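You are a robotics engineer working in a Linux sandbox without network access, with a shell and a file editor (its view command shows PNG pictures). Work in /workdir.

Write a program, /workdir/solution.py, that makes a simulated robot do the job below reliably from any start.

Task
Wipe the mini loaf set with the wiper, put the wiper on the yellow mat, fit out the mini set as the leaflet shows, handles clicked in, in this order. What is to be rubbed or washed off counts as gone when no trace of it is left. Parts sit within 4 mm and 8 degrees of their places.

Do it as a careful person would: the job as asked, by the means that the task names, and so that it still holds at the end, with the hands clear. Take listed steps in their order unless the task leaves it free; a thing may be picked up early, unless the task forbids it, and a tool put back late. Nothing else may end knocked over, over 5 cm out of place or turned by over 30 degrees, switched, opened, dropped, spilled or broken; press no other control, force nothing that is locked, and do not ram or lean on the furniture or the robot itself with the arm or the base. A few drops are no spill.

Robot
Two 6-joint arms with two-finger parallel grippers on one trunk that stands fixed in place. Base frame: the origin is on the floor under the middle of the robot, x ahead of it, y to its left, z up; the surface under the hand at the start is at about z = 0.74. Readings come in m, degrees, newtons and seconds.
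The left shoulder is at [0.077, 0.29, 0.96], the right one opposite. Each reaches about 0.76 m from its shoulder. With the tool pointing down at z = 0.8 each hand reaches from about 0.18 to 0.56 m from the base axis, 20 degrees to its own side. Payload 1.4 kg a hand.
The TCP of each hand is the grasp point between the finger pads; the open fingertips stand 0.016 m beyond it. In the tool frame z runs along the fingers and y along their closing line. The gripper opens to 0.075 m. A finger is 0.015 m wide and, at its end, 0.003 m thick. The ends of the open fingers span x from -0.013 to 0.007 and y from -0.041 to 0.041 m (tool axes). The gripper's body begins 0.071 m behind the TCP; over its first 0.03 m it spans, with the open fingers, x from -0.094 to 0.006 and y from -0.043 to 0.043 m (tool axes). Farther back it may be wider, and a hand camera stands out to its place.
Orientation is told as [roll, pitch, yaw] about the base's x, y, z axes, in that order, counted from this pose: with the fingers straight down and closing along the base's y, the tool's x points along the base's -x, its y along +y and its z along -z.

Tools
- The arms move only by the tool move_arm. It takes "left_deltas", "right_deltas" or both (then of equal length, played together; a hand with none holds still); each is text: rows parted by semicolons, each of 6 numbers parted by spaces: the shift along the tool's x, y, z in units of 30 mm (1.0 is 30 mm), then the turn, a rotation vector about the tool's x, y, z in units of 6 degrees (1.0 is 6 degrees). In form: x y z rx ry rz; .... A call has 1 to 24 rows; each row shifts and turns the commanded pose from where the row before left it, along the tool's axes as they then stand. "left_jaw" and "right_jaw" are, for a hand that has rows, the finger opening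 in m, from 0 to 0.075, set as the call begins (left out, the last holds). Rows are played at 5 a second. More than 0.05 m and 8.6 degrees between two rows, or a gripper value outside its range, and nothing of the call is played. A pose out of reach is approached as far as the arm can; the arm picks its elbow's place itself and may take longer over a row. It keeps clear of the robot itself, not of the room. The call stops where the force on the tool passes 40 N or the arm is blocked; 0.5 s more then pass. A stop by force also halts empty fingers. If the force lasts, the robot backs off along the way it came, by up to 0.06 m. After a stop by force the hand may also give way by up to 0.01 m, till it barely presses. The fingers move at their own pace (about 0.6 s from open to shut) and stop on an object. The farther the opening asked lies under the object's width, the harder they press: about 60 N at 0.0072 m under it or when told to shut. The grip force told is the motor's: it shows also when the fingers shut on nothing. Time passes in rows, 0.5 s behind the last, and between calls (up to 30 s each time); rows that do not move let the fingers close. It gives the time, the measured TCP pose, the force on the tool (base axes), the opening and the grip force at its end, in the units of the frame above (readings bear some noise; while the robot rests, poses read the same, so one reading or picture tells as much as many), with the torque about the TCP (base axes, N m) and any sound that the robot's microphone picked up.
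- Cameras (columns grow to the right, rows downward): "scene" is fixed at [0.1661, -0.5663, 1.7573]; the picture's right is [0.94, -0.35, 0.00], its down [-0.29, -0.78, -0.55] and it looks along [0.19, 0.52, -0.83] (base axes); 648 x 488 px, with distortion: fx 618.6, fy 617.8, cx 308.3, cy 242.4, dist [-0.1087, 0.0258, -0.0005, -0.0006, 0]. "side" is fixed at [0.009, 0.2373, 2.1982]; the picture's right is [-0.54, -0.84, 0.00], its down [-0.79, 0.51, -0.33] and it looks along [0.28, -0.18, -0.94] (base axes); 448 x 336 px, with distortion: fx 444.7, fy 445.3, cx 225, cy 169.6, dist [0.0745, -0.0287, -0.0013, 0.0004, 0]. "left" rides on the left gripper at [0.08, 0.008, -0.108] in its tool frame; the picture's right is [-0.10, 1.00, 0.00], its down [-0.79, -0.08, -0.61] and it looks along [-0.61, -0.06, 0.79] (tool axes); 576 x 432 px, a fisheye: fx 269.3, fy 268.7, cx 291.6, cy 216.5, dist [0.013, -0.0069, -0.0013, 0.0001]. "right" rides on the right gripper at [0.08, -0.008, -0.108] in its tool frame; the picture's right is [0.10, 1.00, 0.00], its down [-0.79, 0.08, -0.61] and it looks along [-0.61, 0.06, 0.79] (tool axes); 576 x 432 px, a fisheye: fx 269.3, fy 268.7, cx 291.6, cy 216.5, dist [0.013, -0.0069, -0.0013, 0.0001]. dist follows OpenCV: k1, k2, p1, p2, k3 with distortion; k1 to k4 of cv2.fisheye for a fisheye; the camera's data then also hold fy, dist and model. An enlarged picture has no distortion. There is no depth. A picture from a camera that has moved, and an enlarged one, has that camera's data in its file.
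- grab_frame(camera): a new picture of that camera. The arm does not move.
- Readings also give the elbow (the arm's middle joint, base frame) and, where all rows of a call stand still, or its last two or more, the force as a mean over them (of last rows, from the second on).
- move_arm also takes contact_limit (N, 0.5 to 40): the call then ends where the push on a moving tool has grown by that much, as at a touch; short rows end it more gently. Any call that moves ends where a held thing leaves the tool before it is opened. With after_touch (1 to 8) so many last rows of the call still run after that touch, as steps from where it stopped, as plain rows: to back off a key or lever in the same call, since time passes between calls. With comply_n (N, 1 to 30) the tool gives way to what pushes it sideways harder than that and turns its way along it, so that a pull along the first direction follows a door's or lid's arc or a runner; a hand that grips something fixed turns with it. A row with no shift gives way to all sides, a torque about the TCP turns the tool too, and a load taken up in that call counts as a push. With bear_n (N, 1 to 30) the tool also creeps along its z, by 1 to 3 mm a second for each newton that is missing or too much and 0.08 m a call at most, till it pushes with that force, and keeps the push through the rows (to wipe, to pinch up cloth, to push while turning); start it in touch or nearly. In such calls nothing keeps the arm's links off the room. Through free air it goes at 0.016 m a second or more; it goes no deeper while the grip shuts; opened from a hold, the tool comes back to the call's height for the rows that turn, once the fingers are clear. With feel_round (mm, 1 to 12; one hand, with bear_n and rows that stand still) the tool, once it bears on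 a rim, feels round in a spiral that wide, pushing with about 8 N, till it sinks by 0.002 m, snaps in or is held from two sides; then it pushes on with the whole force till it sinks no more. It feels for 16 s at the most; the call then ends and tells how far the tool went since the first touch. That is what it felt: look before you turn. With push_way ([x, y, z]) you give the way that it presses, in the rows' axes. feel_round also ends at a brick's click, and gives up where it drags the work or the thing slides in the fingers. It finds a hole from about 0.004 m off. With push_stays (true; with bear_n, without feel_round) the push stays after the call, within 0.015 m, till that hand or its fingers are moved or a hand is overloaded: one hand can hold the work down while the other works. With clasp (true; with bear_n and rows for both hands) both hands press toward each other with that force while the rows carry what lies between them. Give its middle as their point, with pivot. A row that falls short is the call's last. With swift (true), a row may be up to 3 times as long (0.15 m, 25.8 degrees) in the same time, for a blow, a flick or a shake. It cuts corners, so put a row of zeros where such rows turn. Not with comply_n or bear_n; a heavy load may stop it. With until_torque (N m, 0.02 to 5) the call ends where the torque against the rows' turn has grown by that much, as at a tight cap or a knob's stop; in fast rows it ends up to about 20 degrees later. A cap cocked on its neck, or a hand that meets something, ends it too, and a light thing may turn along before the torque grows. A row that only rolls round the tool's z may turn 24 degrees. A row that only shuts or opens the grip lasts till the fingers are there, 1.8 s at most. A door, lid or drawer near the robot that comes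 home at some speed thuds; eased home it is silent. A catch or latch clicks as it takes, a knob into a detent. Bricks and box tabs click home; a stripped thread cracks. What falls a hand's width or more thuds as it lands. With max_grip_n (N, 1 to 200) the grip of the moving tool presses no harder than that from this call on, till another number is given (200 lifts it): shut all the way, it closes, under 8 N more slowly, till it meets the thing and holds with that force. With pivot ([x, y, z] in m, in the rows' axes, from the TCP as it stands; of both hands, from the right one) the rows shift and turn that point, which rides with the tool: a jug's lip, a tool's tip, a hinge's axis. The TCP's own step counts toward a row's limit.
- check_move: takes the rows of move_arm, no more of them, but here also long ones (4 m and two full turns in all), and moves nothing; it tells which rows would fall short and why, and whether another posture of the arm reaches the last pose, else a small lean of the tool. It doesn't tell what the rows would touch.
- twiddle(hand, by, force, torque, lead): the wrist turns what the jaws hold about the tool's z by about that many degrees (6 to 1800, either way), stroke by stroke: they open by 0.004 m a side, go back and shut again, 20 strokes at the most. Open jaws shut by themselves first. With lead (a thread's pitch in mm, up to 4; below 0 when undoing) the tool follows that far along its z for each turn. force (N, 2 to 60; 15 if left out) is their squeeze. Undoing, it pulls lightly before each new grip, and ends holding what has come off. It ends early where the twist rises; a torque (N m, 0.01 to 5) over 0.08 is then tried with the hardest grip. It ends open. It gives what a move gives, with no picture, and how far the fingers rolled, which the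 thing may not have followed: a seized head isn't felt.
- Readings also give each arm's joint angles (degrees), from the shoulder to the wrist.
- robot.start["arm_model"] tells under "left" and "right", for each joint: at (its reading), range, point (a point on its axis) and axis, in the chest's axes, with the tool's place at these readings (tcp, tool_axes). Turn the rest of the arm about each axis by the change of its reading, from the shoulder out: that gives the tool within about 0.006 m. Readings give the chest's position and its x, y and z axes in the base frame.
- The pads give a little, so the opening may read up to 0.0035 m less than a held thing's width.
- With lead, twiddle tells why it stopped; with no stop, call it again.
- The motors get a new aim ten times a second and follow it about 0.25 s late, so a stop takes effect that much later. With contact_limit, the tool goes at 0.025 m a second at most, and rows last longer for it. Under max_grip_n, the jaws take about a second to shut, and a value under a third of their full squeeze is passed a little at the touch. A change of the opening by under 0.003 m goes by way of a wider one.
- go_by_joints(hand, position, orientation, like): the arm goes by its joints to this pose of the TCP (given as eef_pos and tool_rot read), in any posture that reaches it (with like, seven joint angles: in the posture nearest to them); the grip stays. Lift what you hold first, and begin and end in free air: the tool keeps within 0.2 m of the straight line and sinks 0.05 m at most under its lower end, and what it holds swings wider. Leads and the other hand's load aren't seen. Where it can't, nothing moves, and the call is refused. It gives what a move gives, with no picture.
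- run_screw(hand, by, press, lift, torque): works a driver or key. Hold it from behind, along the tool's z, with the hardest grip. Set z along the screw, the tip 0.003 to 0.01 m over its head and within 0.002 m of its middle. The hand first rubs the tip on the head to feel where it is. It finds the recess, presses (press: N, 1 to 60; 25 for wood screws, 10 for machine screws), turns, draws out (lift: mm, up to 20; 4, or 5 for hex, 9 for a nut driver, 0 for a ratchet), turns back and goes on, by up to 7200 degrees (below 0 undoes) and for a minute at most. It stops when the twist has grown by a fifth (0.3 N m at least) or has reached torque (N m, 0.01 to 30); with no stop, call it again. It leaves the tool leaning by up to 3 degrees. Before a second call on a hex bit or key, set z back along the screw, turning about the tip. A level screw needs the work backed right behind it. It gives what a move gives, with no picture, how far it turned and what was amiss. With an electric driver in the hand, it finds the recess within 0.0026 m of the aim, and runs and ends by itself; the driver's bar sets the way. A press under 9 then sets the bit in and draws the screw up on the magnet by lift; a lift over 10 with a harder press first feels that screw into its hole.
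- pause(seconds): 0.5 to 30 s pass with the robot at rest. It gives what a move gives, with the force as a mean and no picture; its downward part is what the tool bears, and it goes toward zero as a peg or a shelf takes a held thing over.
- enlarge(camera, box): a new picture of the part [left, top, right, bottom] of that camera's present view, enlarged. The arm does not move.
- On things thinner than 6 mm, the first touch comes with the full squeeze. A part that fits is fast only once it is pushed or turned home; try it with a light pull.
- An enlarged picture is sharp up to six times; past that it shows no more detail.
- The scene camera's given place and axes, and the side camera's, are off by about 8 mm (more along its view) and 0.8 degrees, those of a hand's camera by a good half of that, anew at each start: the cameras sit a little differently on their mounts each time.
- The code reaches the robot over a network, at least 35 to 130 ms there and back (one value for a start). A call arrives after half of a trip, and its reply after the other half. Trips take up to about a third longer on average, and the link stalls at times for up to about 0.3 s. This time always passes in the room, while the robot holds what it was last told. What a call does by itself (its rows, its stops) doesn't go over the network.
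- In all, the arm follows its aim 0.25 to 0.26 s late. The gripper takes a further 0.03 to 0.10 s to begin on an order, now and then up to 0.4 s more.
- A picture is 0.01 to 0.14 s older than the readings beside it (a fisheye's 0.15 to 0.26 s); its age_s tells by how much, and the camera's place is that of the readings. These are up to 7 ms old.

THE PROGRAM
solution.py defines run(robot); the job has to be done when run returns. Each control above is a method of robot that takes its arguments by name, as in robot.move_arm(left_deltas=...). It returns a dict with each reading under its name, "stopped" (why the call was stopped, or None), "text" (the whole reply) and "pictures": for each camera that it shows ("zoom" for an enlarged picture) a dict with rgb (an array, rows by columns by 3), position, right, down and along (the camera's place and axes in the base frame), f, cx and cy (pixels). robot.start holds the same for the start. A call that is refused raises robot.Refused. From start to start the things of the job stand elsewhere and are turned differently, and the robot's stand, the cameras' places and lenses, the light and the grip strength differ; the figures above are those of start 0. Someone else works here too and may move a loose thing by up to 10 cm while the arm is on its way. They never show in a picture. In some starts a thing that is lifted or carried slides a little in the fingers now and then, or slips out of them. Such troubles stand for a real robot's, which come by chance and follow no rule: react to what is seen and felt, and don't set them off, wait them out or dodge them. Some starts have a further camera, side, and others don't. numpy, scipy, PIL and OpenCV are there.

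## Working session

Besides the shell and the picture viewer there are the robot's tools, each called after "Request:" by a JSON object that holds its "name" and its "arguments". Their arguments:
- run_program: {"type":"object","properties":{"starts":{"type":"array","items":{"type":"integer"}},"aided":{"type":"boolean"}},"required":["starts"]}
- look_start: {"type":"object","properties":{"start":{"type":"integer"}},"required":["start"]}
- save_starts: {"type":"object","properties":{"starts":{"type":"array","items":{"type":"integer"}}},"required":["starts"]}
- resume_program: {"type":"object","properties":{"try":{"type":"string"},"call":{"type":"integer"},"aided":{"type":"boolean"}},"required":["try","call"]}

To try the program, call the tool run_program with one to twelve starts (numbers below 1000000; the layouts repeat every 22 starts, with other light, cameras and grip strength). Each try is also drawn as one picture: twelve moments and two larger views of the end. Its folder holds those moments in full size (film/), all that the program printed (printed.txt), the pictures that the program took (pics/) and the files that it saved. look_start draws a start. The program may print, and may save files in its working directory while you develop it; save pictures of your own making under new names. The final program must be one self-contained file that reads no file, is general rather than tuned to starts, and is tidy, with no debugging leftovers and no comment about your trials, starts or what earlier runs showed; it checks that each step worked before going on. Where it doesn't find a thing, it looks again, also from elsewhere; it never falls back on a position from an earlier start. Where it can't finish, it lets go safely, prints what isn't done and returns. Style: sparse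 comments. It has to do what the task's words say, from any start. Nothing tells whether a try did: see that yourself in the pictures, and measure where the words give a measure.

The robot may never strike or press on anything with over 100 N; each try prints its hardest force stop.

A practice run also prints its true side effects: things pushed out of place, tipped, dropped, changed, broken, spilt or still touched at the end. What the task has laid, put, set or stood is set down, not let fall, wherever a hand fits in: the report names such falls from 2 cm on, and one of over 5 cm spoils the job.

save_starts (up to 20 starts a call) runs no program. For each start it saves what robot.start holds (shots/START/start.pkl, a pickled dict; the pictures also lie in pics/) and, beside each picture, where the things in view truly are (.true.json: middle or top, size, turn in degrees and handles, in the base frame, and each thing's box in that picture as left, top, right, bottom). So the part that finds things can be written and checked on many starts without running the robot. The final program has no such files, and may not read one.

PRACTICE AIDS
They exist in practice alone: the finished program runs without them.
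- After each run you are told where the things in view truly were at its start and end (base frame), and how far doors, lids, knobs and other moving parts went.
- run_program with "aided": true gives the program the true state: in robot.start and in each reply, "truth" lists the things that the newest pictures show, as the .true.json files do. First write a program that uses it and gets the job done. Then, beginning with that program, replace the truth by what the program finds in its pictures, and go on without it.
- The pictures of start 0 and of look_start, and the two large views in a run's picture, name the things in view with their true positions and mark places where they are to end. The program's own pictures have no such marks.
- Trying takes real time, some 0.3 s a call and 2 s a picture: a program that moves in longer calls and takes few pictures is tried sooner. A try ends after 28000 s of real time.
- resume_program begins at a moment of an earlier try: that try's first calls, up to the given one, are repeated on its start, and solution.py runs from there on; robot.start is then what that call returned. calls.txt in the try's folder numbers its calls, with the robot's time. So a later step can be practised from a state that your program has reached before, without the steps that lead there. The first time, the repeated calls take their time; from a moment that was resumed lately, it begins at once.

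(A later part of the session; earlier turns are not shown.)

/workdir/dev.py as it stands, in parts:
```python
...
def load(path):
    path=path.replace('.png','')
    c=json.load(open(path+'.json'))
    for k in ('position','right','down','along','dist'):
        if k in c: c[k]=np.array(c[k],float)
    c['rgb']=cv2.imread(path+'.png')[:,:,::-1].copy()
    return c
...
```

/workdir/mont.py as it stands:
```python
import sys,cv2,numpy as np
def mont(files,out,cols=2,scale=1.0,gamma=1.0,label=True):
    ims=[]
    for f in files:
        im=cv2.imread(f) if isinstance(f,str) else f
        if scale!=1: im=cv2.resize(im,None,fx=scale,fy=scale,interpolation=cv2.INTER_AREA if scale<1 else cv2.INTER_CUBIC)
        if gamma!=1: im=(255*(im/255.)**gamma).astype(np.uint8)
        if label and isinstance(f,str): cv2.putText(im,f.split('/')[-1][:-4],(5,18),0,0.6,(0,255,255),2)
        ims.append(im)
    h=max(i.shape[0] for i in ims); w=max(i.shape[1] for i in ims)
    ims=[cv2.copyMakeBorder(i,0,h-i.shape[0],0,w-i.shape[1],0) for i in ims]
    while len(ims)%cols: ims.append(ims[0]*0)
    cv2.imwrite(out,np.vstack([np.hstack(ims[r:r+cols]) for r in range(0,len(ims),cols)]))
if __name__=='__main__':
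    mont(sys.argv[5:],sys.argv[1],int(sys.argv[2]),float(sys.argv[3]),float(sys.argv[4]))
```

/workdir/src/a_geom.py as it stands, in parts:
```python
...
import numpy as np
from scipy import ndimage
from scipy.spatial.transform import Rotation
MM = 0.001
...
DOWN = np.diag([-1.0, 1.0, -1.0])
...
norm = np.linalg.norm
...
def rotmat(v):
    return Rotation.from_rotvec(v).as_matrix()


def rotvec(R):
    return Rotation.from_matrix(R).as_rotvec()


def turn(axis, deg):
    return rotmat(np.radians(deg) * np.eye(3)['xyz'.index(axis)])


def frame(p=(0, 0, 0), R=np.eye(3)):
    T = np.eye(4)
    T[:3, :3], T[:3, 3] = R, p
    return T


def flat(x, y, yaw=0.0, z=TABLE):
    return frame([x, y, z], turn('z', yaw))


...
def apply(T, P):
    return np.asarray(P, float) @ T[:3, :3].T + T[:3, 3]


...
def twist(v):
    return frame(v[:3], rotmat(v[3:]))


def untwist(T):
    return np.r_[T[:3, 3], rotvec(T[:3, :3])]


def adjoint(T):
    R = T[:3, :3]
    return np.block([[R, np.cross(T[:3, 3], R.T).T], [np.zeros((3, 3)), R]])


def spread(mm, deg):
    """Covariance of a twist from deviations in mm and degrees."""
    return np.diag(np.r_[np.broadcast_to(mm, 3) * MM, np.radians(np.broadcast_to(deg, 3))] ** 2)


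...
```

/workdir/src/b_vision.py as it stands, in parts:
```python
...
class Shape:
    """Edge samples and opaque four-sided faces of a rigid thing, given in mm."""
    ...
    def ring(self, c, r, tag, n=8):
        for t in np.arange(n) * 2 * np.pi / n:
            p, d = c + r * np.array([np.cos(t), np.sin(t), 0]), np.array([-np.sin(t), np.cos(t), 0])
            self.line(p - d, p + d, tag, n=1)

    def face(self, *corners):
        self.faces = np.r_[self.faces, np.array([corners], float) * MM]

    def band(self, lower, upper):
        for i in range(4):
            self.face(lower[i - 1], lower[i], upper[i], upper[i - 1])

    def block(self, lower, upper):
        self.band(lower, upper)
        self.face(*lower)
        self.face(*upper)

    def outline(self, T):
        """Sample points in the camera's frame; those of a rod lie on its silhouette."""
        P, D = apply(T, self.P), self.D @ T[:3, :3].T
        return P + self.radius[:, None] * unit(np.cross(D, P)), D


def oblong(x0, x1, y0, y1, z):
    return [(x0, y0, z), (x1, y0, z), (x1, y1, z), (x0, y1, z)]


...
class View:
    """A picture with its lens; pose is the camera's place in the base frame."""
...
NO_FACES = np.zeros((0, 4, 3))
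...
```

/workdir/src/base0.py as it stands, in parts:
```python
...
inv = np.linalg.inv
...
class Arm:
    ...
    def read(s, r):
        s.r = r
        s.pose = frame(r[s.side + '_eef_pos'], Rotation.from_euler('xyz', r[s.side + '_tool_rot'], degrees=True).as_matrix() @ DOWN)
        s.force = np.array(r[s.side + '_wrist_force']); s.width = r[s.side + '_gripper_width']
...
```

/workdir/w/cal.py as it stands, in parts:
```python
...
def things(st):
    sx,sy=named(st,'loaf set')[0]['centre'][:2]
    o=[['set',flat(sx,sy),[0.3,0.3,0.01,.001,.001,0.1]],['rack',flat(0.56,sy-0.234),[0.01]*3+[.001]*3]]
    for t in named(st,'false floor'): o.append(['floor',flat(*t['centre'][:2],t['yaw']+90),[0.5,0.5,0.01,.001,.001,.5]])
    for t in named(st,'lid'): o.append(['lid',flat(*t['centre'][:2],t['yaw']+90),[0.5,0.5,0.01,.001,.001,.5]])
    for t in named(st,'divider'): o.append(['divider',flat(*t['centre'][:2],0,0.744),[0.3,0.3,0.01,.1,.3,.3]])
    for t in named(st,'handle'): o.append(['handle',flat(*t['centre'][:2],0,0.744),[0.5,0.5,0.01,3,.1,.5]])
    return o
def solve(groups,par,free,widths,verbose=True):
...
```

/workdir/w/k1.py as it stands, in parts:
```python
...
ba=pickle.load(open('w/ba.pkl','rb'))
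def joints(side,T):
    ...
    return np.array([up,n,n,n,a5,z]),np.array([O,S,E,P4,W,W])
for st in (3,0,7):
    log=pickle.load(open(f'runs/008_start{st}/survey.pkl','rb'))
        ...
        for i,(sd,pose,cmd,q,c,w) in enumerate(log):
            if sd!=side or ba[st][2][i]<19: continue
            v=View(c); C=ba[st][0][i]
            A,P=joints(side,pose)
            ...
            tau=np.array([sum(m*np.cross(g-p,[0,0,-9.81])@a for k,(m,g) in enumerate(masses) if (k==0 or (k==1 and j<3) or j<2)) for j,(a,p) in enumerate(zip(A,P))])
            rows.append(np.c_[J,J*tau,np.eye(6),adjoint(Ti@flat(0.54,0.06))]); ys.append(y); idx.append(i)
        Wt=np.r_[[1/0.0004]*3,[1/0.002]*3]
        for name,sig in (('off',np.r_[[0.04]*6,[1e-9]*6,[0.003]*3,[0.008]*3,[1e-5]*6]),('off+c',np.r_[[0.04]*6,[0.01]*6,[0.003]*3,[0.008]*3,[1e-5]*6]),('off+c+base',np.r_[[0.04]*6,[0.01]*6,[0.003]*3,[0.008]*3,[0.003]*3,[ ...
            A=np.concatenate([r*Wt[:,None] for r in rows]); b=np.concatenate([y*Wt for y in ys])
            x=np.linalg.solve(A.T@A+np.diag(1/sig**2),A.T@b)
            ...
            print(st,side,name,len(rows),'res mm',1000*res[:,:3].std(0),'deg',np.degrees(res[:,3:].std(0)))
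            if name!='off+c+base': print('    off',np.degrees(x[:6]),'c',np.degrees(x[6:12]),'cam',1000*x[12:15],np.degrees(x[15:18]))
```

View /workdir/w/a.png

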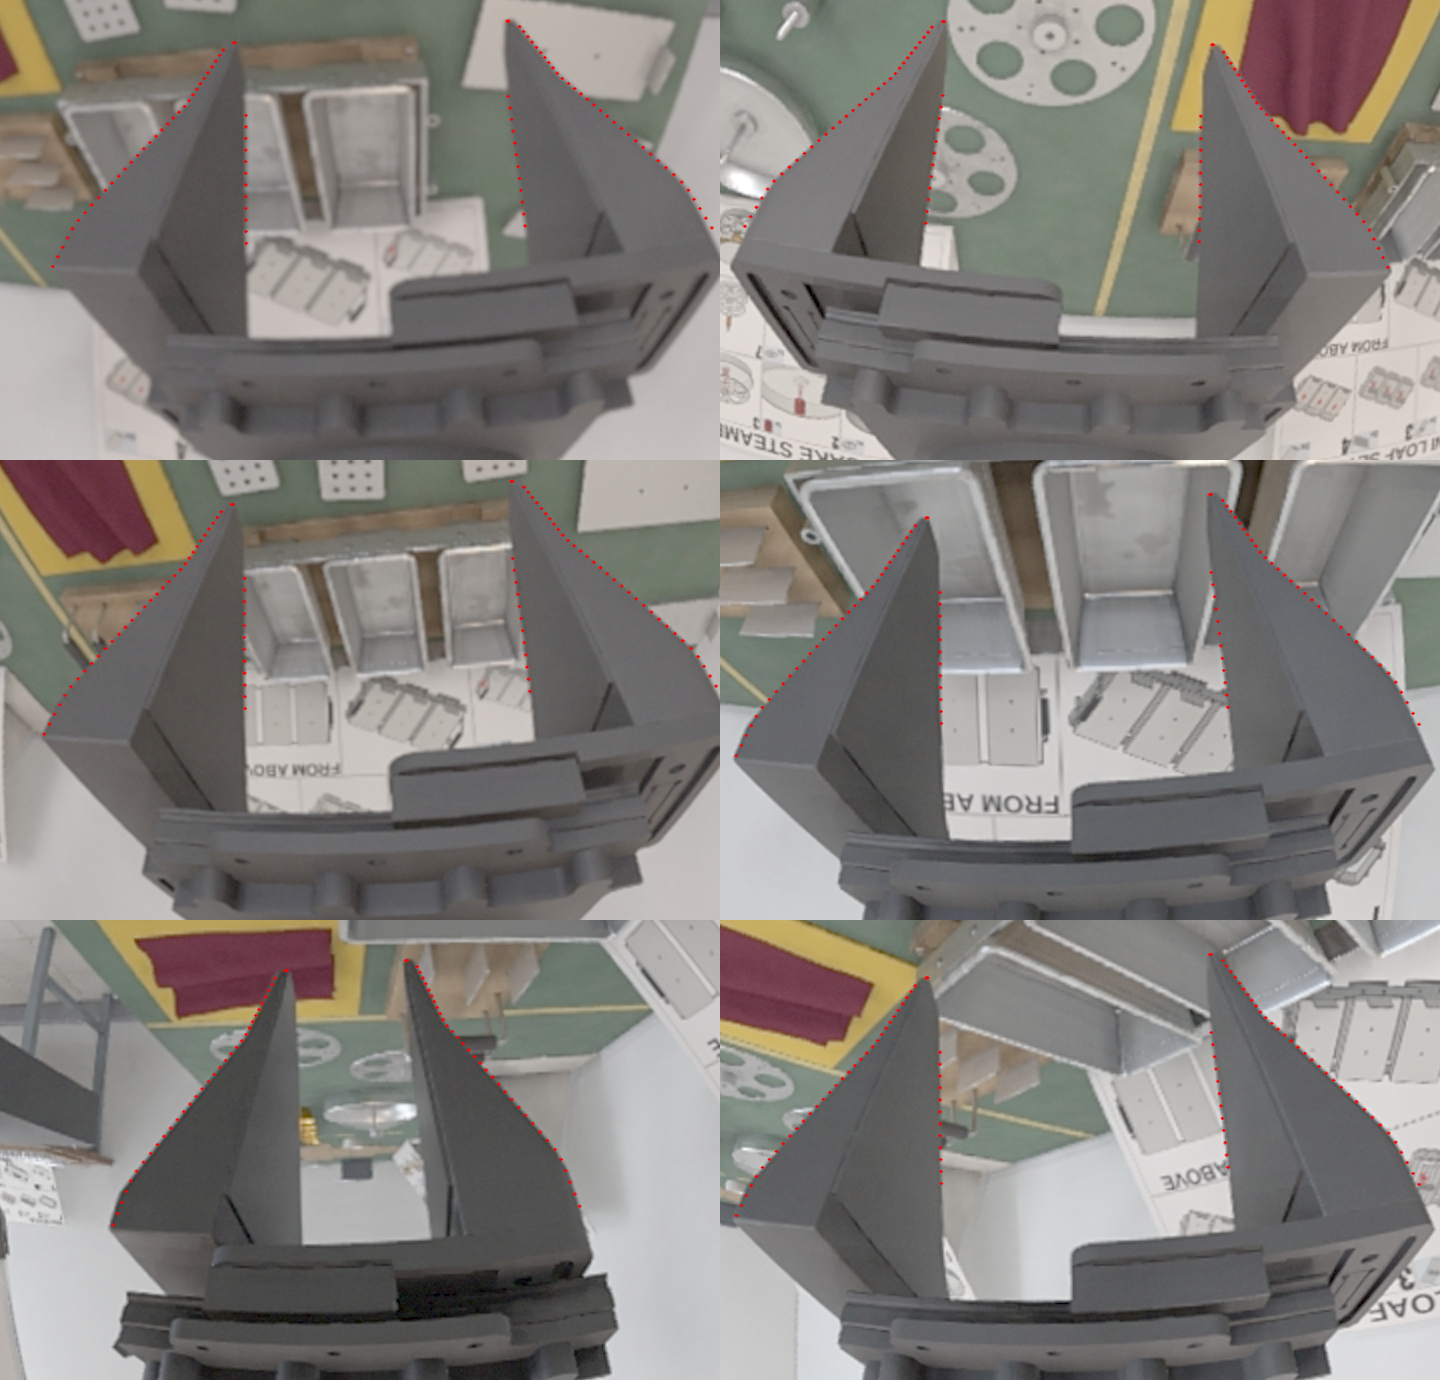

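```bash
cd /workdir; python3 - <<'EOF'
s=open('w/k1.py').read()
s=s.replace("for st in (3,0,7):","from w.f3 import mount\nfc=pickle.load(open('w/fcam3.pkl','rb'))[1]\nfor st in (3,0,7):")
s=s.replace("            if sd!=side or ba[st][2][i]<19: continue","""            if sd!=side: continue
            qq=np.array(q)[[0,1,3,4,5,6]]*([-1,1,1,1,1,1] if side=='left' else [1,1,1,1,-1,-1])
            if i%18==0: b=np.zeros(6)
            else: b=np.clip(b+(qq-q0)/0.12,-1,1)
            q0=qq
            if ba[st][2][i]<19 or i%18==0: continue""")
s=s.replace("v=View(c); C=ba[st][0][i]","v=View(c); C=ba[st][0][i]; v.told=pose@inv(fc[st,side])")
s=s.replace("adjoint(Ti@flat(0.54,0.06))]","adjoint(Ti@flat(0.06,0.3 if side=='left' else -0.3,0,0.96)),J*b]")
a=s.index("        for name,sig"); b=s.index("            A=np.conc")
s=s[:a]+"""        for name,sig in (('base',np.r_[[0.04]*6,[1e-9]*6,[0.0007]*3,[0.004]*3,[0.004]*3,[0.005]*3,[1e-9]*6]),('base+play',np.r_[[0.04]*6,[1e-9]*6,[0.0007]*3,[0.004]*3,[0.004]*3,[0.005]*3,[0.003]*6]),('base+play+c',np.r_[[0.04]*6,[0.003]*6,[0.0007]*3,[0.004]*3,[0.004]*3,[0.005]*3,[0.003]*6])):\n"""+s[b:]
s=s.replace("A=np.concatenate([r*Wt[:,None] for r in rows]); b=","A=np.concatenate([r*Wt[:,None] for r in rows]); bb=").replace("A.T@b)","A.T@bb)")
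s=s[:s.index("            if name!=")]+"            if name=='base+play+c': print('    off',np.degrees(x[:6]),'c',np.degrees(x[6:12]),'cam',1000*x[12:15],np.degrees(x[15:18]),'\\n    base',1000*x[18:21],np.degrees(x[21:24]),'play',np.degrees(x[24:]))\n"
open('w/k2.py','w').write(s)
EOF
./py w/k2.py
```

```text
3 left base 17 res mm [0.43 0.39 0.6 ] deg [0.07 0.11 0.08]
3 left base+play 17 res mm [0.22 0.31 0.25] deg [0.07 0.09 0.05]
3 left base+play+c 17 res mm [0.17 0.3  0.23] deg [0.06 0.08 0.05]
    off [-0.08 -0.45  0.17 -1.54 -0.   -2.63] c [ 0.    0.05 -0.    0.23  0.05 -0.  ] cam [-0.34  0.51  0.62] [ 0.04 -0.07  0.01] 
    base [-7.38  1.98 -1.81] [ 0.34 -0.52 -0.  ] play [-0.12 -0.02 -0.03 -0.03 -0.02  0.05]
3 right base 9 res mm [0.71 0.52 0.72] deg [0.15 0.11 0.07]
3 right base+play 9 res mm [0.14 0.35 0.23] deg [0.1  0.04 0.05]
3 right base+play+c 9 res mm [0.09 0.32 0.18] deg [0.06 0.03 0.04]
    off [ 0.24  0.51 -1.59  2.95 -2.05  0.88] c [ 0.    0.    0.16  0.24 -0.   -0.  ] cam [ 0.18  0.03 -0.33] [-0.17 -0.03 -0.06] 
    base [ 5.99  0.94 -4.37] [-0.27 -0.23  0.  ] play [-0.14 -0.01  0.01 -0.03 -0.06  0.04]
0 left base 15 res mm [0.67 0.27 0.58] deg [0.12 0.13 0.06]
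0 left base+play 15 res mm [0.25 0.22 0.23] deg [0.12 0.1  0.04]
0 left base+play+c 15 res mm [0.27 0.23 0.22] deg [0.1  0.1  0.05]
    off [-0.23 -0.31  0.07 -0.72  1.33 -1.9 ] c [ 0.    0.06  0.02  0.07 -0.01  0.  ] cam [-0.52  0.95  0.21] [0.18 0.07 0.2 ] 
    base [-2.09 -0.41 -1.59] [-0.   -0.54 -0.  ] play [-0.13 -0.03 -0.    0.03  0.    0.03]
0 right base 14 res mm [1.93 1.08 1.16] deg [0.23 0.31 0.12]
0 right base+play 14 res mm [1.55 1.16 0.88] deg [0.24 0.3  0.16]
0 right base+play+c 14 res mm [1.57 1.14 0.86] deg [0.24 0.29 0.15]
    off [ 0.4  -0.89  0.76 -0.27  0.96 -0.18] c [ 0.    0.1  -0.08  0.06  0.16  0.  ] cam [-0.15  0.58 -0.2 ] [ 0.07 -0.2  -0.12] 
    base [ 4.01 -5.45 -4.01] [-0.27 -0.7   0.01] play [-0.14 -0.11 -0.06 -0.07  0.08  0.16]
7 left base 17 res mm [0.49 0.44 0.68] deg [0.05 0.14 0.09]
7 left base+play 17 res mm [0.24 0.28 0.26] deg [0.05 0.1  0.05]
7 left base+play+c 17 res mm [0.23 0.28 0.25] deg [0.05 0.1  0.05]
    off [ 0.05  0.37 -0.09  3.32  0.01  1.06] c [ 0.   -0.01 -0.    0.16  0.04 -0.  ] cam [-0.41  0.82  0.51] [0.01 0.   0.16] 
    base [11.44  0.75 -4.02] [ 0.13 -0.38  0.  ] play [-0.15 -0.01 -0.02 -0.02 -0.05  0.02]
7 right base 16 res mm [0.84 0.39 0.74] deg [0.08 0.13 0.06]
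7 right base+play 16 res mm [0.24 0.29 0.25] deg [0.07 0.04 0.04]
7 right base+play+c 16 res mm [0.22 0.28 0.23] deg [0.04 0.04 0.04]
    off [-0.04  0.56 -1.32  2.64 -0.63  0.11] c [ 0.   -0.    0.13  0.19  0.01  0.  ] cam [-0.08  0.32  0.17] [-0.01  0.05  0.06] 
    base [ 4.51 -0.01 -4.29] [-0.21 -0.22 -0.  ] play [-0.16 -0.01  0.04  0.01 -0.04  0.02]
```

```bash
cd /workdir; cat > w/k3.py <<'EOF'
from dev import *
def ik(side,T):
    s=1 if side=='left' else -1
    x,z=T[:3,0],T[:3,2]; O=np.array([0.06,0.3*s,0.96]); W=T[:3,3]-0.1664*z-0.044*x-O
    az=np.arctan2(W[1],W[0]); e=np.array([np.cos(az),np.sin(az),0]); n=np.array([-e[1],e[0],0])
    pit=np.arctan2(z@e,-z[2]); r=np.hypot(W[0],W[1])-0.074*np.sin(pit)-0.02; h=W[2]+0.074*np.cos(pit); d=np.hypot(r,h); L1,L2=0.264,0.2522
    bend=np.arccos(np.clip((d*d-L1*L1-L2*L2)/(2*L1*L2),-1,1)); q2=np.arctan2(r,h)-np.arctan2(L2*np.sin(bend),L1+L2*np.cos(bend))
    a5=e*np.cos(pit)+np.array([0,0,np.sin(pit)])
    return np.degrees([az,q2,bend,np.pi-pit-q2-bend,np.arcsin(z@n),np.arctan2(np.cross(a5,-x)@z,a5@-x)])
for st in (3,7):
    log=pickle.load(open(f'runs/008_start{st}/survey.pkl','rb')); q0=None
    for i,(sd,pose,cmd,q,c,w) in enumerate(log):
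        a=ik(sd,pose); b=ik(sd,cmd)
        if i%18: print(sd[0],'move',np.round(b-q0,1),' lag',a-b)
        q0=b
EOF
./py w/k3.py
```

```text
l move [  7.9  -9.9  11.5  -8.8 -32.7  87.3]  lag [-0.08 -0.04 -0.   -0.09  0.16 -0.03]
l move [ -3.2  15.3 -18.5   1.9   0.7  -2.9]  lag [ 0.1  -0.3   0.16 -0.02 -0.03  0.27]
l move [  1.1 -22.5  30.7 -10.3  19.5 -36.5]  lag [-0.48  0.19  0.12 -0.43 -0.09  0.12]
l move [ -2.   14.2 -20.9  22.3  10.1 -53.8]  lag [ 0.05 -0.51  0.39 -0.18 -0.2   0.42]
l move [  9.9  15.4 -25.1   3.1 -29.4 102.6]  lag [-0.2  -0.36  0.36 -0.33  0.23 -0.47]
l move [  2.3 -15.4  28.6 -10.6  -0.4   5.5]  lag [-0.11  0.73 -0.47  0.13  0.33 -0.21]
l move [  1.2   9.1 -23.3   8.9  15.2 -34.5]  lag [-0.16 -1.29  1.99 -1.14 -0.36  0.37]
l move [-14.9 -30.1  52.3 -32.6  22.7 -59.7]  lag [-0.05  0.22 -0.06 -0.04 -0.12  0.27]
l move [ 10.1  12.5 -20.3  22.4 -41.8  94.5]  lag [-0.36 -0.29  0.13 -0.01  0.5  -0.28]
l move [  5.5   8.  -11.3  10.    8.8  10.1]  lag [-0.3  -0.12 -0.01  0.09 -0.08 -0.1 ]
l move [  2.7  -7.3  10.6 -22.4   2.2 -42.8]  lag [-0.11  0.36 -0.13  0.05 -0.34  0.51]
l move [ 0.2  1.8 -2.9  1.2 -0.1  0.2]  lag [-0.12 -0.65  0.66 -0.46 -0.24  0.26]
l move [-0.2 -1.8  2.9 -1.2  0.1 -0.2]  lag [-0.03  0.44  0.22 -0.15 -0.29  0.39]
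l move [ 1.  -0.3  0.5  0.1 -0.4  1. ]  lag [-0.23  0.37 -0.01 -0.22  0.    0.01]
l move [-1.   0.3 -0.5 -0.1  0.4 -1. ]  lag [ 0.16  0.12  0.46 -0.14 -0.21  0.36]
l move [ 0.  -0.4 -1.2  1.6  0.   0. ]  lag [ 0.04  0.51  0.25 -0.52 -0.28  0.36]
l move [ 0.   0.4  1.2 -1.6  0.   0. ]  lag [ 0.18  0.19 -0.42  0.21 -0.3   0.4 ]
r move [  3.6  -2.8   3.1  -8.7  24.1 -77.6]  lag [-0.17 -0.55  0.84 -0.68 -0.24  0.16]
r move [ -7.4 -18.9  30.2  -9.5   0.7  -4.2]  lag [ 0.12  0.72 -0.26  0.14 -0.07  0.15]
r move [  0.8   6.3  -7.2   3.8 -16.5  41.2]  lag [-0.19 -0.23  0.03  0.1   0.29 -0.32]
r move [ -2.5  10.  -16.8   6.4 -13.8  46.6]  lag [-0.01 -0.12 -0.39  0.31  0.47 -0.3 ]
r move [  2.2  -7.4  13.7  -8.3  35.8 -96.2]  lag [-0.21 -0.51  0.61 -0.43 -0.37  0.45]
r move [-1.  -9.1 10.6  2.5 -6.3 -0. ]  lag [-0.15  0.56 -0.48  0.21  0.43 -0.01]
r move [ -1.5  14.2 -19.5   7.7 -14.4  39.9]  lag [ 0.09 -0.29  0.2  -0.12  0.31 -0.25]
r move [ -2.8  -1.6  -2.2   3.9 -10.1  53.4]  lag [ 0.19  0.46  0.12 -0.12  0.28 -0.08]
r move [ -0.9 -10.1  17.3 -11.5  25.8 -91. ]  lag [ 0.02  0.34  0.26 -0.32 -0.13  0.57]
r move [ 4.1 -3.3  9.9 -2.9 -5.3  0.6]  lag [-0.24  0.43 -0.13  0.01  0.5   0.1 ]
r move [ -2.8  24.3 -39.9  -1.2  -7.4  40.8]  lag [ 0.09 -0.15  0.25 -0.23  0.35 -0.03]
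r move [-0.4  4.1 -8.   3.9  0.2 -0.4]  lag [ 0.01  0.23 -0.24  0.25  0.19  0.31]
r move [ 0.4 -4.1  8.  -3.9 -0.2  0.4]  lag [-0.18  0.3  -0.28 -0.05  0.37  0.08]
r move [ 0.7  2.4 -4.6  2.2 -0.3  0.6]  lag [-0.24 -0.62  0.72 -0.53  0.41 -0.02]
r move [-0.7 -2.4  4.6 -2.2  0.3 -0.6]  lag [0.14 0.72 0.07 0.27 0.18 0.35]
r move [ 0.   0.2 -2.2  2.   0.   0. ]  lag [ 0.01  0.28  0.21 -0.25  0.14  0.4 ]
r move [ 0.  -0.2  2.2 -2.   0.   0. ]  lag [ 0.05  0.8  -1.59  0.81  0.11  0.36]
l move [  7.9  -9.9  11.5  -8.8 -32.7  87.3]  lag [-0.16 -0.48  0.32 -0.37  0.42 -0.45]
l move [ -3.2  15.3 -18.5   1.9   0.7  -2.9]  lag [-0.17 -0.32  0.02 -0.21 -0.04 -0.11]
l move [  1.1 -22.5  30.7 -10.3  19.5 -36.5]  lag [-0.37 -0.17  0.48 -0.18  0.08  0.15]
l move [ -2.   14.2 -20.9  22.3  10.1 -53.8]  lag [ 0.11 -0.24  0.35 -0.43 -0.21  0.48]
l move [  9.9  15.4 -25.1   3.1 -29.4 102.6]  lag [-0.12  0.21 -0.8   0.33  0.09 -0.01]
l move [  2.3 -15.4  28.6 -10.6  -0.4   5.5]  lag [-0.39  0.11  0.47 -0.08  0.28 -0.32]
l move [  1.2   9.1 -23.3   8.9  15.2 -34.5]  lag [-0.16 -0.91  1.41 -1.1  -0.31  0.53]
l move [-14.9 -30.1  52.3 -32.6  22.7 -59.7]  lag [ 0.21  0.13  0.34 -0.16 -0.22  0.28]
l move [ 10.1  12.5 -20.3  22.4 -41.8  94.5]  lag [-0.36 -0.47  0.32 -0.2   0.24 -0.27]
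l move [  5.5   8.  -11.3  10.    8.8  10.1]  lag [-0.18 -0.65  0.57 -0.43 -0.3   0.03]
l move [  2.7  -7.3  10.6 -22.4   2.2 -42.8]  lag [-0.16  0.27 -0.2   0.28 -0.26  0.48]
l move [ 0.2  1.8 -2.9  1.2 -0.1  0.2]  lag [-0.17 -0.72  0.48 -0.26 -0.18  0.29]
l move [-0.2 -1.8  2.9 -1.2  0.1 -0.2]  lag [-0.03  0.53 -0.08  0.29 -0.25  0.46]
l move [ 1.  -0.3  0.5  0.1 -0.4  1. ]  lag [-0.16  0.44 -0.26  0.16  0.1   0.13]
l move [-1.   0.3 -0.5 -0.1  0.4 -1. ]  lag [ 0.23  0.07  0.37  0.11 -0.17  0.45]
l move [ 0.  -0.4 -1.2  1.6  0.   0. ]  lag [ 0.12  0.52  0.16 -0.27 -0.15  0.4 ]
l move [ 0.   0.4  1.2 -1.6  0.   0. ]  lag [ 0.03  0.13 -0.34  0.2  -0.14  0.36]
r move [  3.6  -2.8   3.1  -8.7  24.1 -77.6]  lag [-0.25  0.02 -0.42  0.11 -0.28  0.06]
r move [ -7.4 -18.9  30.2  -9.5   0.7  -4.2]  lag [ 0.18  0.21  0.08  0.04 -0.31  0.1 ]
r move [  0.8   6.3  -7.2   3.8 -16.5  41.2]  lag [-0.1  -0.29  0.17 -0.08  0.2  -0.33]
r move [ -2.5  10.  -16.8   6.4 -13.8  46.6]  lag [ 0.09 -0.36  0.48 -0.4   0.26 -0.32]
r move [  2.2  -7.4  13.7  -8.3  35.8 -96.2]  lag [-0.05 -0.14 -0.16 -0.12 -0.42  0.44]
r move [-1.  -9.1 10.6  2.5 -6.3 -0. ]  lag [ 0.15  0.8  -1.03  0.14  0.18  0.2 ]
r move [ -1.5  14.2 -19.5   7.7 -14.4  39.9]  lag [ 0.11  0.16 -0.91  0.5   0.17 -0.03]
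r move [ -2.8  -1.6  -2.2   3.9 -10.1  53.4]  lag [-0.01  0.15 -0.07  0.14  0.11 -0.22]
r move [ -0.9 -10.1  17.3 -11.5  25.8 -91. ]  lag [ 0.16  0.42 -0.1  -0.31 -0.21  0.78]
r move [ 4.1 -3.3  9.9 -2.9 -5.3  0.6]  lag [-0.46  0.88 -0.9   0.5   0.51 -0.05]
r move [ -2.8  24.3 -39.9  -1.2  -7.4  40.8]  lag [-0.04 -0.44  0.71 -0.92  0.31 -0.09]
r move [-0.4  4.1 -8.   3.9  0.2 -0.4]  lag [ 0.   -0.65  1.67 -0.88  0.15  0.22]
r move [ 0.4 -4.1  8.  -3.9 -0.2  0.4]  lag [-0.22  0.84 -1.29  0.72  0.28 -0.07]
r move [ 0.7  2.4 -4.6  2.2 -0.3  0.6]  lag [-0.31 -1.11  2.08 -1.03  0.23 -0.04]
r move [-0.7 -2.4  4.6 -2.2  0.3 -0.6]  lag [ 0.08  0.52  0.28  0.   -0.09  0.41]
r move [ 0.   0.2 -2.2  2.   0.   0. ]  lag [ 0.04 -0.2  -0.05 -0.37 -0.03  0.33]
r move [ 0.  -0.2  2.2 -2.   0.   0. ]  lag [ 0.05  0.2   0.18  0.13 -0.03  0.41]
```

```bash
cd /workdir; mkdir -p old; cp src/c_shapes.py old/c_shapes_par.py
cat > src/c_shapes.py <<'EOF'


# ---------------------------------------------------------------- shapes (mm, z from the table or the thing's foot)

PITCH = 98.0
RIM_X, RIM_Y, RIM_Z, BEAD = 80.2, 37.3, 55.9, 2.3
TIN_X, TIN_Y, TIN_Z = 71.0, 28.0, 7.5
SOCKET_X, SOCKET_Y, SOCKET_Z = 40.0, 151.9, 46.7


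def set_shape():
    s = Shape()
    bead = [(BEAD * np.cos(a), RIM_Z + BEAD * np.sin(a)) for a in np.radians(np.arange(-60, 300, 60))]
    for y in (-PITCH, 0, PITCH):
        for out, z in bead[:5]:
            for k in (-1, 1):
                s.line((7 - RIM_X, y + k * (RIM_Y + out), z), (RIM_X - 7, y + k * (RIM_Y + out), z), 'rim', n=14)
                s.line((k * (RIM_X + out), y - RIM_Y + 7, z), (k * (RIM_X + out), y + RIM_Y - 7, z), 'rim', n=9)
        rings = [oblong(-RIM_X - out, RIM_X + out, y - RIM_Y - out, y + RIM_Y + out, z) for out, z in bead]
        for i in range(3):
            s.band(rings[i], rings[i + 3])
        bottom = oblong(-TIN_X, TIN_X, y - TIN_Y, y + TIN_Y, TIN_Z)
        s.band(bottom, rings[5])
        s.face(*bottom)
    for k in (-1, 1):
        for x, y, z in ((80.3, 147, SOCKET_Z), (77.8, 144.5, SOCKET_Z), (80.3, 147, 22)):
            s.line((k * x, -147, z), (k * x, 147, z), 'strap', n=36)
            s.line((-78, k * y, z), (78, k * y, z), 'strap', n=20)
        for x in (-SOCKET_X, SOCKET_X):
            y = k * SOCKET_Y
            s.ring((x, y, SOCKET_Z), 5.1, 'socket', 12)
            s.ring((x, y, SOCKET_Z), 3.0, 'socket', 8)
            s.line((x, y, SOCKET_Z - 22), (x, y, SOCKET_Z - 2), 'socket', 5.1, n=4)
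            s.line((np.sign(x) * 80.3, k * 147, 22), (np.sign(x) * 80.3, k * 147, SOCKET_Z), 'strap', n=5)
            s.box(x - 3.5, x + 3.5, k * 147, k * 155.5, 20, SOCKET_Z)
    s.band(oblong(-80.3, 80.3, -147, 147, 22), oblong(-80.3, 80.3, -147, 147, SOCKET_Z))
    return s


def floor_shape():
    s = Shape()
    for k in (-1, 1):
        s.line((-67, k * 26.9, 6), (67, k * 26.9, 6), 'edge', n=26)
        s.line((k * 70, -24, 6), (k * 70, 24, 6), 'edge', n=12)
        for x in (18, 32, 46, 60):
            for y in (-14, 0, 14):
                s.ring((k * x, y, 6), 2.55, 'hole', 6)
        s.line((k * 4.5, -20, 23.8), (k * 4.5, 20, 23.8), 'cheek', n=10)
        for y in (-20, 20):
            s.line((k * 4.5, y, 6), (k * 4.5, y, 23.8), 'cheek', n=4)
    s.box(-4.5, 4.5, -20, 20, 6, 23.8)
    s.face(*oblong(-70, 70, -26.9, 26.9, 6))
    return s


def lid_shape():
    s = Shape()
    for k in (-1, 1):
        s.line((-84, k * 41.9, 9.4), (84.5, k * 41.9, 9.4), 'edge', n=32)
        s.line((-84, k * 41.9, 0), (84.5, k * 41.9, 0), 'foot', n=16)
        s.line((84.5, k * 41.9, 1), (84.5, k * 41.9, 8.4), 'foot', n=3)
        s.line((-84, k * 20, 9.4), (-84, k * 41.9, 9.4), 'edge', n=6)
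        for x in (-83.6, -81.1):
            s.line((x, k * 20, 10.4), (x, k * 20, 28.3), 'tab', n=4)
    s.line((84.5, -41.9, 9.4), (84.5, 41.9, 9.4), 'edge', n=24)
    for x in (-83.6, -81.1):
        s.line((x, -20, 29.3), (x, 20, 29.3), 'tab', n=8)
    for x in (-22.6, 25.4):
        s.ring((x, 0, 9.4), 1.85, 'hole', 8)
    s.box(-84, 84.5, -41.9, 41.9, 0, 9.4)
    s.box(-83.6, -81.1, -20, 20, 9.4, 29.3)
    return s


def rack_shape():
    s = Shape()
    for z, tag, n in ((0, 'foot', 12), (18, 'edge', 24)):
        c = oblong(-55, 55, -130.7, 41, z)
        for i in range(4):
            s.line(c[i - 1], c[i], tag, n=n)
    s.box(-55, 55, -130.7, 41, 0, 18)
    return s


def divider_shape():
    s = Shape()
    for x in (-0.8, 0.8):
        c = [(x, -27.7, 0), (x, 27.7, 0), (x, 31.4, 40), (x, -31.4, 40)]
        for i in range(4):
            s.line(c[i - 1], c[i], 'edge', n=16 if i % 2 else 12)
    s.block(oblong(-0.8, 0.8, -27.7, 27.7, 0), oblong(-0.8, 0.8, -31.4, 31.4, 40))
    return s


def handle_shape():
    s = Shape()
    for k in (-1, 1):
        s.line((k * SOCKET_X, 0, 3), (k * SOCKET_X, 0, 53), 'leg', 2.4, n=16)
        s.line((k * 31, 0, 61), (k * 35, 0, 61), 'neck', 2.4, n=2)
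    s.line((-29, 0, 61), (29, 0, 61), 'grip', 7.4, n=16)
    s.box(-31, 31, -5, 5, 56, 66)
    return s


def finger_shape(width):
    """The outline of the open fingers that their camera sees, in the tool's frame."""
    s, y = Shape(), width / MM / 2
    for k in (-1, 1):
        outer = [(x, k * (y + t), z) for x, t, z in
                 ((6.1, 3.35, 13.8), (6.3, 5.65, 0), (6.55, 7.63, -11.8), (7.25, 23.1, -50.8), (7.45, 24, -63))]
        for a, b, n in zip(outer, outer[1:], (5, 5, 18, 5)):
            s.line(a, b, 'edge', n=n)
        s.line((6.05, k * (y + 1.2), 15.8), (6.05, k * (y + 2.4), 15.8), 'tip', n=2)
        if width > 0.05:
            s.line((-12.2, k * (y + 0.26), 8), (-39.2, k * (y + 1.93), -22), 'edge', n=12)
    return s


def gripper_faces(width):
    """The fingers and the body, a little stouter than they are, in the tool's frame."""
    s, y = Shape(), width / MM / 2
    for k in (-1, 1):
        cuts = [oblong(back, 7.5, k * (y + inner), k * (y + outer), z) for z, back, inner, outer in
                ((17, -7, -0.8, 4.2), (-12, -33, -0.3, 9), (-30, -55, 0, 16.5), (-51, -95, 0, 25), (-72, -95, 0, 26))]
        for lower, upper in zip(cuts, cuts[1:]):
            s.block(lower, upper)
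    s.box(-95, 9, -56, 56, -62, -105)
    return s.faces
EOF
python3 - <<'EOF'
s=open('/workdir/src/b_vision.py').read()
s=s.replace('''    def outline(self, T):''','''    def box(self, x0, x1, y0, y1, z0, z1):
        self.block(oblong(x0, x1, y0, y1, z0), oblong(x0, x1, y0, y1, z1))

    def outline(self, T):''')
open('/workdir/src/b_vision.py','w').write(s)
EOF
cat > src/d_belief.py <<'EOF'


# ---------------------------------------------------------------- what is known

class Belief:
    """One Gaussian over the errors of the arms, the cameras and the things."""

    def __init__(self):
        self.cov, self.parts = np.zeros((0, 0)), []

    def renew(self, part, cov):
        if part not in self.parts:
            part.slots = np.arange(len(cov)) + len(self.cov)
            self.cov = np.pad(self.cov, (0, len(cov)))
            self.parts.append(part)
        self.cov[part.slots], self.cov[:, part.slots] = 0, 0
        self.loosen(part.slots, cov)

    def loosen(self, slots, cov, keep=1.0):
        self.cov[slots] *= keep
        self.cov[:, slots] *= keep
        self.cov[np.ix_(slots, slots)] += cov

    def slope(self, predict, parts):
        H, back = np.zeros((6, len(self.cov))), inv(predict())
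        for part in parts:
            for slot, step in zip(part.slots, 1e-6 * np.eye(len(part.slots))):
                part.nudge(step)
                H[:, slot] = untwist(back @ predict()) / 1e-6
                part.nudge(-step)
        return H

    def measure(self, predict, parts, noise, fitter):
        """Gives the expected pose and its covariance to fitter and takes up the fit that it returns."""
        prior, H = predict(), self.slope(predict, parts)
        link = self.cov @ H.T
        S = H @ link + 1e-14 * np.eye(6)
        fit = fitter(prior, S + noise)
        if fit:
            weigh = inv(S + noise)
            goal = prior @ twist(S @ weigh @ untwist(inv(prior) @ fit.T))
            for _ in range(3):
                step = link @ np.linalg.solve(S, untwist(inv(predict()) @ goal))
                for part in self.parts:
                    part.nudge(step[part.slots])
            gain = link @ weigh
            self.cov -= gain @ (S + noise - fit.cov) @ gain.T
        return fit


class Thing:
    """A rigid thing; its place is in the base frame, or in the tool's while an arm holds it."""

    def __init__(self, name, shape):
        self.name, self.shape, self.place, self.holder = name, shape, None, None

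    @property
    def pose(self):
        return self.place if self.holder is None else self.holder.pose @ self.place

    def nudge(self, step):
        self.place = self.place @ twist(step)


class FixedCamera:
    def __init__(self, name, picture, belief):
        self.name, self.lens = name, View(picture)
        self.camera = self.lens.told
        belief.renew(self, spread([6, 6, 12], 0.6))

    def nudge(self, step):
        self.camera = self.camera @ twist(step)

    def faces(self):
        return NO_FACES
EOF
cat > src/e_arm.py <<'EOF'


# ---------------------------------------------------------------- arms

UPPER_ARM, FOREARM, WRIST = 0.264, 0.2522, 0.074
HAND = np.array([0.044, 0.0, 0.1664])
BACKLASH = np.radians(0.14)


def joint_angles(side, T):
    """Angles of the six joints for tool poses, and the degrees left before the nearest limit."""
    x, z = T[..., :3, 0], T[..., :3, 2]
    W = T[..., :3, 3] - T[..., :3, :3] @ HAND - [0.06, 0.3 * side, 0.96]
    swing = np.arctan2(W[..., 1], W[..., 0])
    c, s = np.cos(swing), np.sin(swing)
    pitch = np.arctan2(z[..., 0] * c + z[..., 1] * s, -z[..., 2])
    r = np.hypot(W[..., 0], W[..., 1]) - WRIST * np.sin(pitch) - 0.02
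    h = W[..., 2] + WRIST * np.cos(pitch)
    stretch = (r * r + h * h - UPPER_ARM ** 2 - FOREARM ** 2) / (2 * UPPER_ARM * FOREARM)
    elbow = np.arccos(np.clip(stretch, -1, 1))
    shoulder = np.arctan2(r, h) - np.arctan2(FOREARM * np.sin(elbow), UPPER_ARM + FOREARM * np.cos(elbow))
    ahead = np.stack([c * np.cos(pitch), s * np.cos(pitch), np.sin(pitch)], -1)
    q = np.stack([swing, shoulder, elbow, np.pi - pitch - shoulder - elbow, np.arcsin(z[..., 1] * c - z[..., 0] * s),
                  np.arctan2((np.cross(x, ahead) * z).sum(-1), -(ahead * x).sum(-1))], -1)
    d = np.degrees(q)
    left = [(0.95 - stretch) * 120, 150 - d[..., 2], 85 - np.abs(d[..., 3] - 13.76), 80 - np.abs(d[..., 4]),
            114 - np.abs(d[..., 5]), 100 - np.abs(d[..., 0])]
    return q, np.min(left, 0)


def linkage(side, q):
    """The tool's pose and the places of shoulder, elbow and wrist for joint angles."""
    swing, pitch = turn('z', np.degrees(q[0])), np.pi - q[1:4].sum()
    steps = [[0.02, 0, 0]] + [[length * np.sin(a), 0, length * np.cos(a)] for length, a in
                              zip((UPPER_ARM, FOREARM, WRIST), np.cumsum(q[1:4]))]
    points = np.cumsum(steps, 0) @ swing.T + [0.06, 0.3 * side, 0.96]
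    R = swing @ rotmat([0, -pitch, 0]) @ rotmat([q[4], 0, 0]) @ DOWN @ rotmat([0, 0, q[5]])
    return frame(points[3] + R @ HAND, R), points


def between(A, B, share):
    return frame(A[:3, 3] + share * (B[:3, 3] - A[:3, 3]),
                 A[:3, :3] @ rotmat(share * rotvec(A[:3, :3].T @ B[:3, :3])))


def gap(A, B):
    """Distance in mm and angle in degrees between two poses."""
    v = untwist(inv(A) @ B)
    return norm(v[:3]) / MM, np.degrees(norm(v[3:]))


class Arm:
    """An arm with its camera. It learns how its true pose differs from its readings and moves by the true one."""
    DRIFT = spread(0.5, 0.1)

    def __init__(self, robot, name, belief):
        self.robot, self.name, self.belief = robot, name, belief
        self.side = s = 1 if name == 'left' else -1
        self.lens = View(robot.start['pictures'][name])
        axes = [[-0.0976 * s, 0.9952, 0], [-0.7867, -0.0772 * s, -0.6124], [-0.6095, -0.0597 * s, 0.7905]]
        self.mount = frame([0.08, 0.0078 * s, -0.1074], Rotation.from_matrix(np.transpose(axes)).as_matrix())
        # joint zeros, sag of three joints, the base's place, the camera's seat, and what changes from move to move
        self.errors = np.r_[np.zeros(6), 0, 0.02, 0.035, np.zeros(18)]
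        belief.renew(self, block_diag(np.diag(np.radians([1, 1.5, 1.5, 2.5, 2, 2]) ** 2), 0.02 ** 2 * np.eye(3),
                                      spread(7, 0.4), spread([2.7, 2.7, 6], 0.3), self.DRIFT))
        self.link = None
        self.note(robot.start)
        self.command, self.lead = self.reading, np.zeros(6)

    def nudge(self, step):
        self.errors = self.errors + step

    def note(self, reply):
        R = Rotation.from_euler('xyz', reply[self.name + '_tool_rot'], degrees=True).as_matrix() @ DOWN
        self.reading = frame(reply[self.name + '_eef_pos'], R)
        self.q = joint_angles(self.side, self.reading)[0]
        self.link = self.q[0] if self.link is None else np.clip(self.link, self.q[0] - BACKLASH, self.q[0] + BACKLASH)
        self.width, self.grip = reply[self.name + '_gripper_width'], reply[self.name + '_gripper_force']
        self.force = np.array(reply[self.name + '_wrist_force'])

    def placed(self, q):
        """The true pose of the tool at these readings of the joints."""
        e = self.errors
        T, points = linkage(self.side, q)
        levers = (apply(T, [-0.04, 0, -0.11]) - points[:3]) @ [np.cos(q[0]), np.sin(q[0]), 0]
        T = linkage(self.side, q + e[:6] + np.r_[0, e[6:9] * levers, 0, 0])[0]
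        base = frame([0.06, 0.3 * self.side, 0.96])
        return base @ twist(e[9:15]) @ inv(base) @ T @ twist(e[21:])

    @property
    def pose(self):
        return self.placed(np.r_[self.link, self.q[1:]])

    @property
    def eye(self):
        return self.mount @ twist(self.errors[15:21])

    @property
    def camera(self):
        return self.pose @ self.eye

    def faces(self):
        return apply(inv(self.eye), gripper_faces(self.width))

    def aim(self, T):
        """The reading at which the tool truly has the pose T."""
        A = T @ inv(self.pose) @ self.reading
        for _ in range(4):
            q = joint_angles(self.side, A)[0]
            A = linkage(self.side, q)[0] @ inv(self.placed(q)) @ T
        return A

    def play(self, path, jaw=None, **options):
        """Sends commanded poses as rows; gives the reply's text."""
        told = ''
        for first in range(0, len(path), 24):
            rows, start = [], self.reading
            for T in path[first:first + 24]:
                step = untwist(inv(self.command) @ T) / np.repeat([0.03, np.radians(6)], 3)
                rows.append(' '.join('%.5f' % v for v in step))
                self.command = T
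            call = {self.name + '_deltas': ';'.join(rows), **options}
            if jaw is not None:
                call[self.name + '_jaw'] = float(jaw)
            reply = self.robot.move_arm(**call)
            told += reply['text']
            self.stopped = reply['stopped']
            if not self.stopped:
                for swing in joint_angles(self.side, np.array(path[first:first + 24]))[0][:, 0]:
                    self.link = np.clip(self.link, swing - 4 * BACKLASH, swing + 4 * BACKLASH)
            self.note(reply)
            keep = np.exp(-0.02 - gap(start, self.reading)[0] / 80)
            self.errors[21:] *= keep
            self.belief.loosen(self.slots[21:], (1 - keep ** 2) * self.DRIFT, keep)
            if self.stopped or 'out of reach' in reply['text']:
                self.command = self.reading
                break
        return told

    def line(self, *goals, step=20, **options):
        """Straight ways through true poses, at most step mm a row."""
        path, A = [], self.command
        for B in map(self.aim, goals):
            mm, deg = gap(A, B)
            n = int(max(mm / step, deg / min(7, step / 2))) + 1
            path += [between(A, B, (i + 1) / n) for i in range(n)]
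            A = B
        return self.play(path, **options)

    def swing_to(self, goal, **options):
        """The way by the joints."""
        a, b = (joint_angles(self.side, T)[0] for T in (self.command, self.aim(goal)))
        probe = [linkage(self.side, a + (b - a) * t)[0] for t in np.linspace(0, 1, 9)]
        mm, deg = np.max([gap(A, B) for A, B in zip(probe, probe[1:])], 0) * 8
        n = int(max(mm / 40, deg / 7.5)) + 1
        return self.play([linkage(self.side, a + (b - a) * (i + 1) / n)[0] for i in range(n)], **options)
EOF
sed -i 's/^from scipy import ndimage/from scipy import ndimage\nfrom scipy.linalg import block_diag/' src/a_geom.py
./py - <<'EOF'
from dev import *
log=pickle.load(open('runs/008_start3/survey.pkl','rb'))
for l in log[::6]:
    s=1 if l[0]=='left' else -1
    q,m=joint_angles(s,l[1]); print(np.degrees(q),m,l[3],gap(linkage(s,q)[0],l[1]))
z=pickle.load(open('runs/009_start3/zooms.pkl','rb')); s=pickle.load(open('shots/3/start.pkl','rb'))
print({k:v for k,v in z[0].items() if k!='rgb'}); print({k:v for k,v in s['pictures']['scene'].items() if k!='rgb'})
EOF
```

```text
[-34.11  44.03  56.26  69.75   6.36 -32.74] 29.00517754824626 [34.1, 44.0, 0.0, 70.1, 55.9, 96.3, 32.7] (np.float64(1.576213700060856e-13), np.float64(1.6164767211377136e-14))
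[-18.4   42.88  60.81  67.47 -25.3   69.21] 31.29037233264679 [18.4, 42.9, 0.0, 74.6, 53.7, 64.7, -69.2] (np.float64(1.570092458683775e-13), np.float64(7.56152422513752e-15))
[-13.64  35.51  67.05  54.35 -18.73  37.53] 44.40769608410977 [13.6, 35.5, 0.0, 80.9, 40.5, 71.3, -37.5] (np.float64(0.0), np.float64(8.750355220229902e-15))
[40.44 61.25 26.69 82.23 -7.09 35.92] 6.785669064433395 [40.4, 61.3, 0.0, 40.5, 68.4, 97.1, 35.9] (np.float64(1.2016325714715202e-13), np.float64(1.017726370949536e-14))
[ 36.11  40.47  59.14  68.91  17.23 -54.23] 29.84697709995752 [36.1, 40.4, 0.0, 73.0, 55.1, 72.8, -54.2] (np.float64(1.9229626863835638e-13), np.float64(2.3067609805538338e-14))
[ 31.95  67.64  17.01  68.83   5.8  -10.67] -0.7505477316919862 [31.9, 67.5, 0.0, 31.0, 54.9, 84.2, -10.7] (np.float64(2.0014830212433604e-13), np.float64(1.2606690168704746e-14))
{'position': array([ 0.41, -0.63,  1.66]), 'right': array([1.  , 0.06, 0.  ]), 'down': array([ 0.05, -0.81, -0.59]), 'along': array([-0.03,  0.59, -0.81]), 'f': 4522.8, 'cx': -151.4, 'cy': -62.3, 'age_s': 0.093}
{'position': array([ 0.41, -0.63,  1.66]), 'right': array([1.  , 0.06, 0.  ]), 'down': array([ 0.05, -0.81, -0.59]), 'along': array([-0.03,  0.59, -0.81]), 'f': 618.6, 'cx': 308.3, 'cy': 242.4, 'fy': 617.8, 'dist': array([-0.11,  0.03, -0.  , -0.  ,  0.  ]), 'model': 'radial', 'age_s': 0.069}
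```

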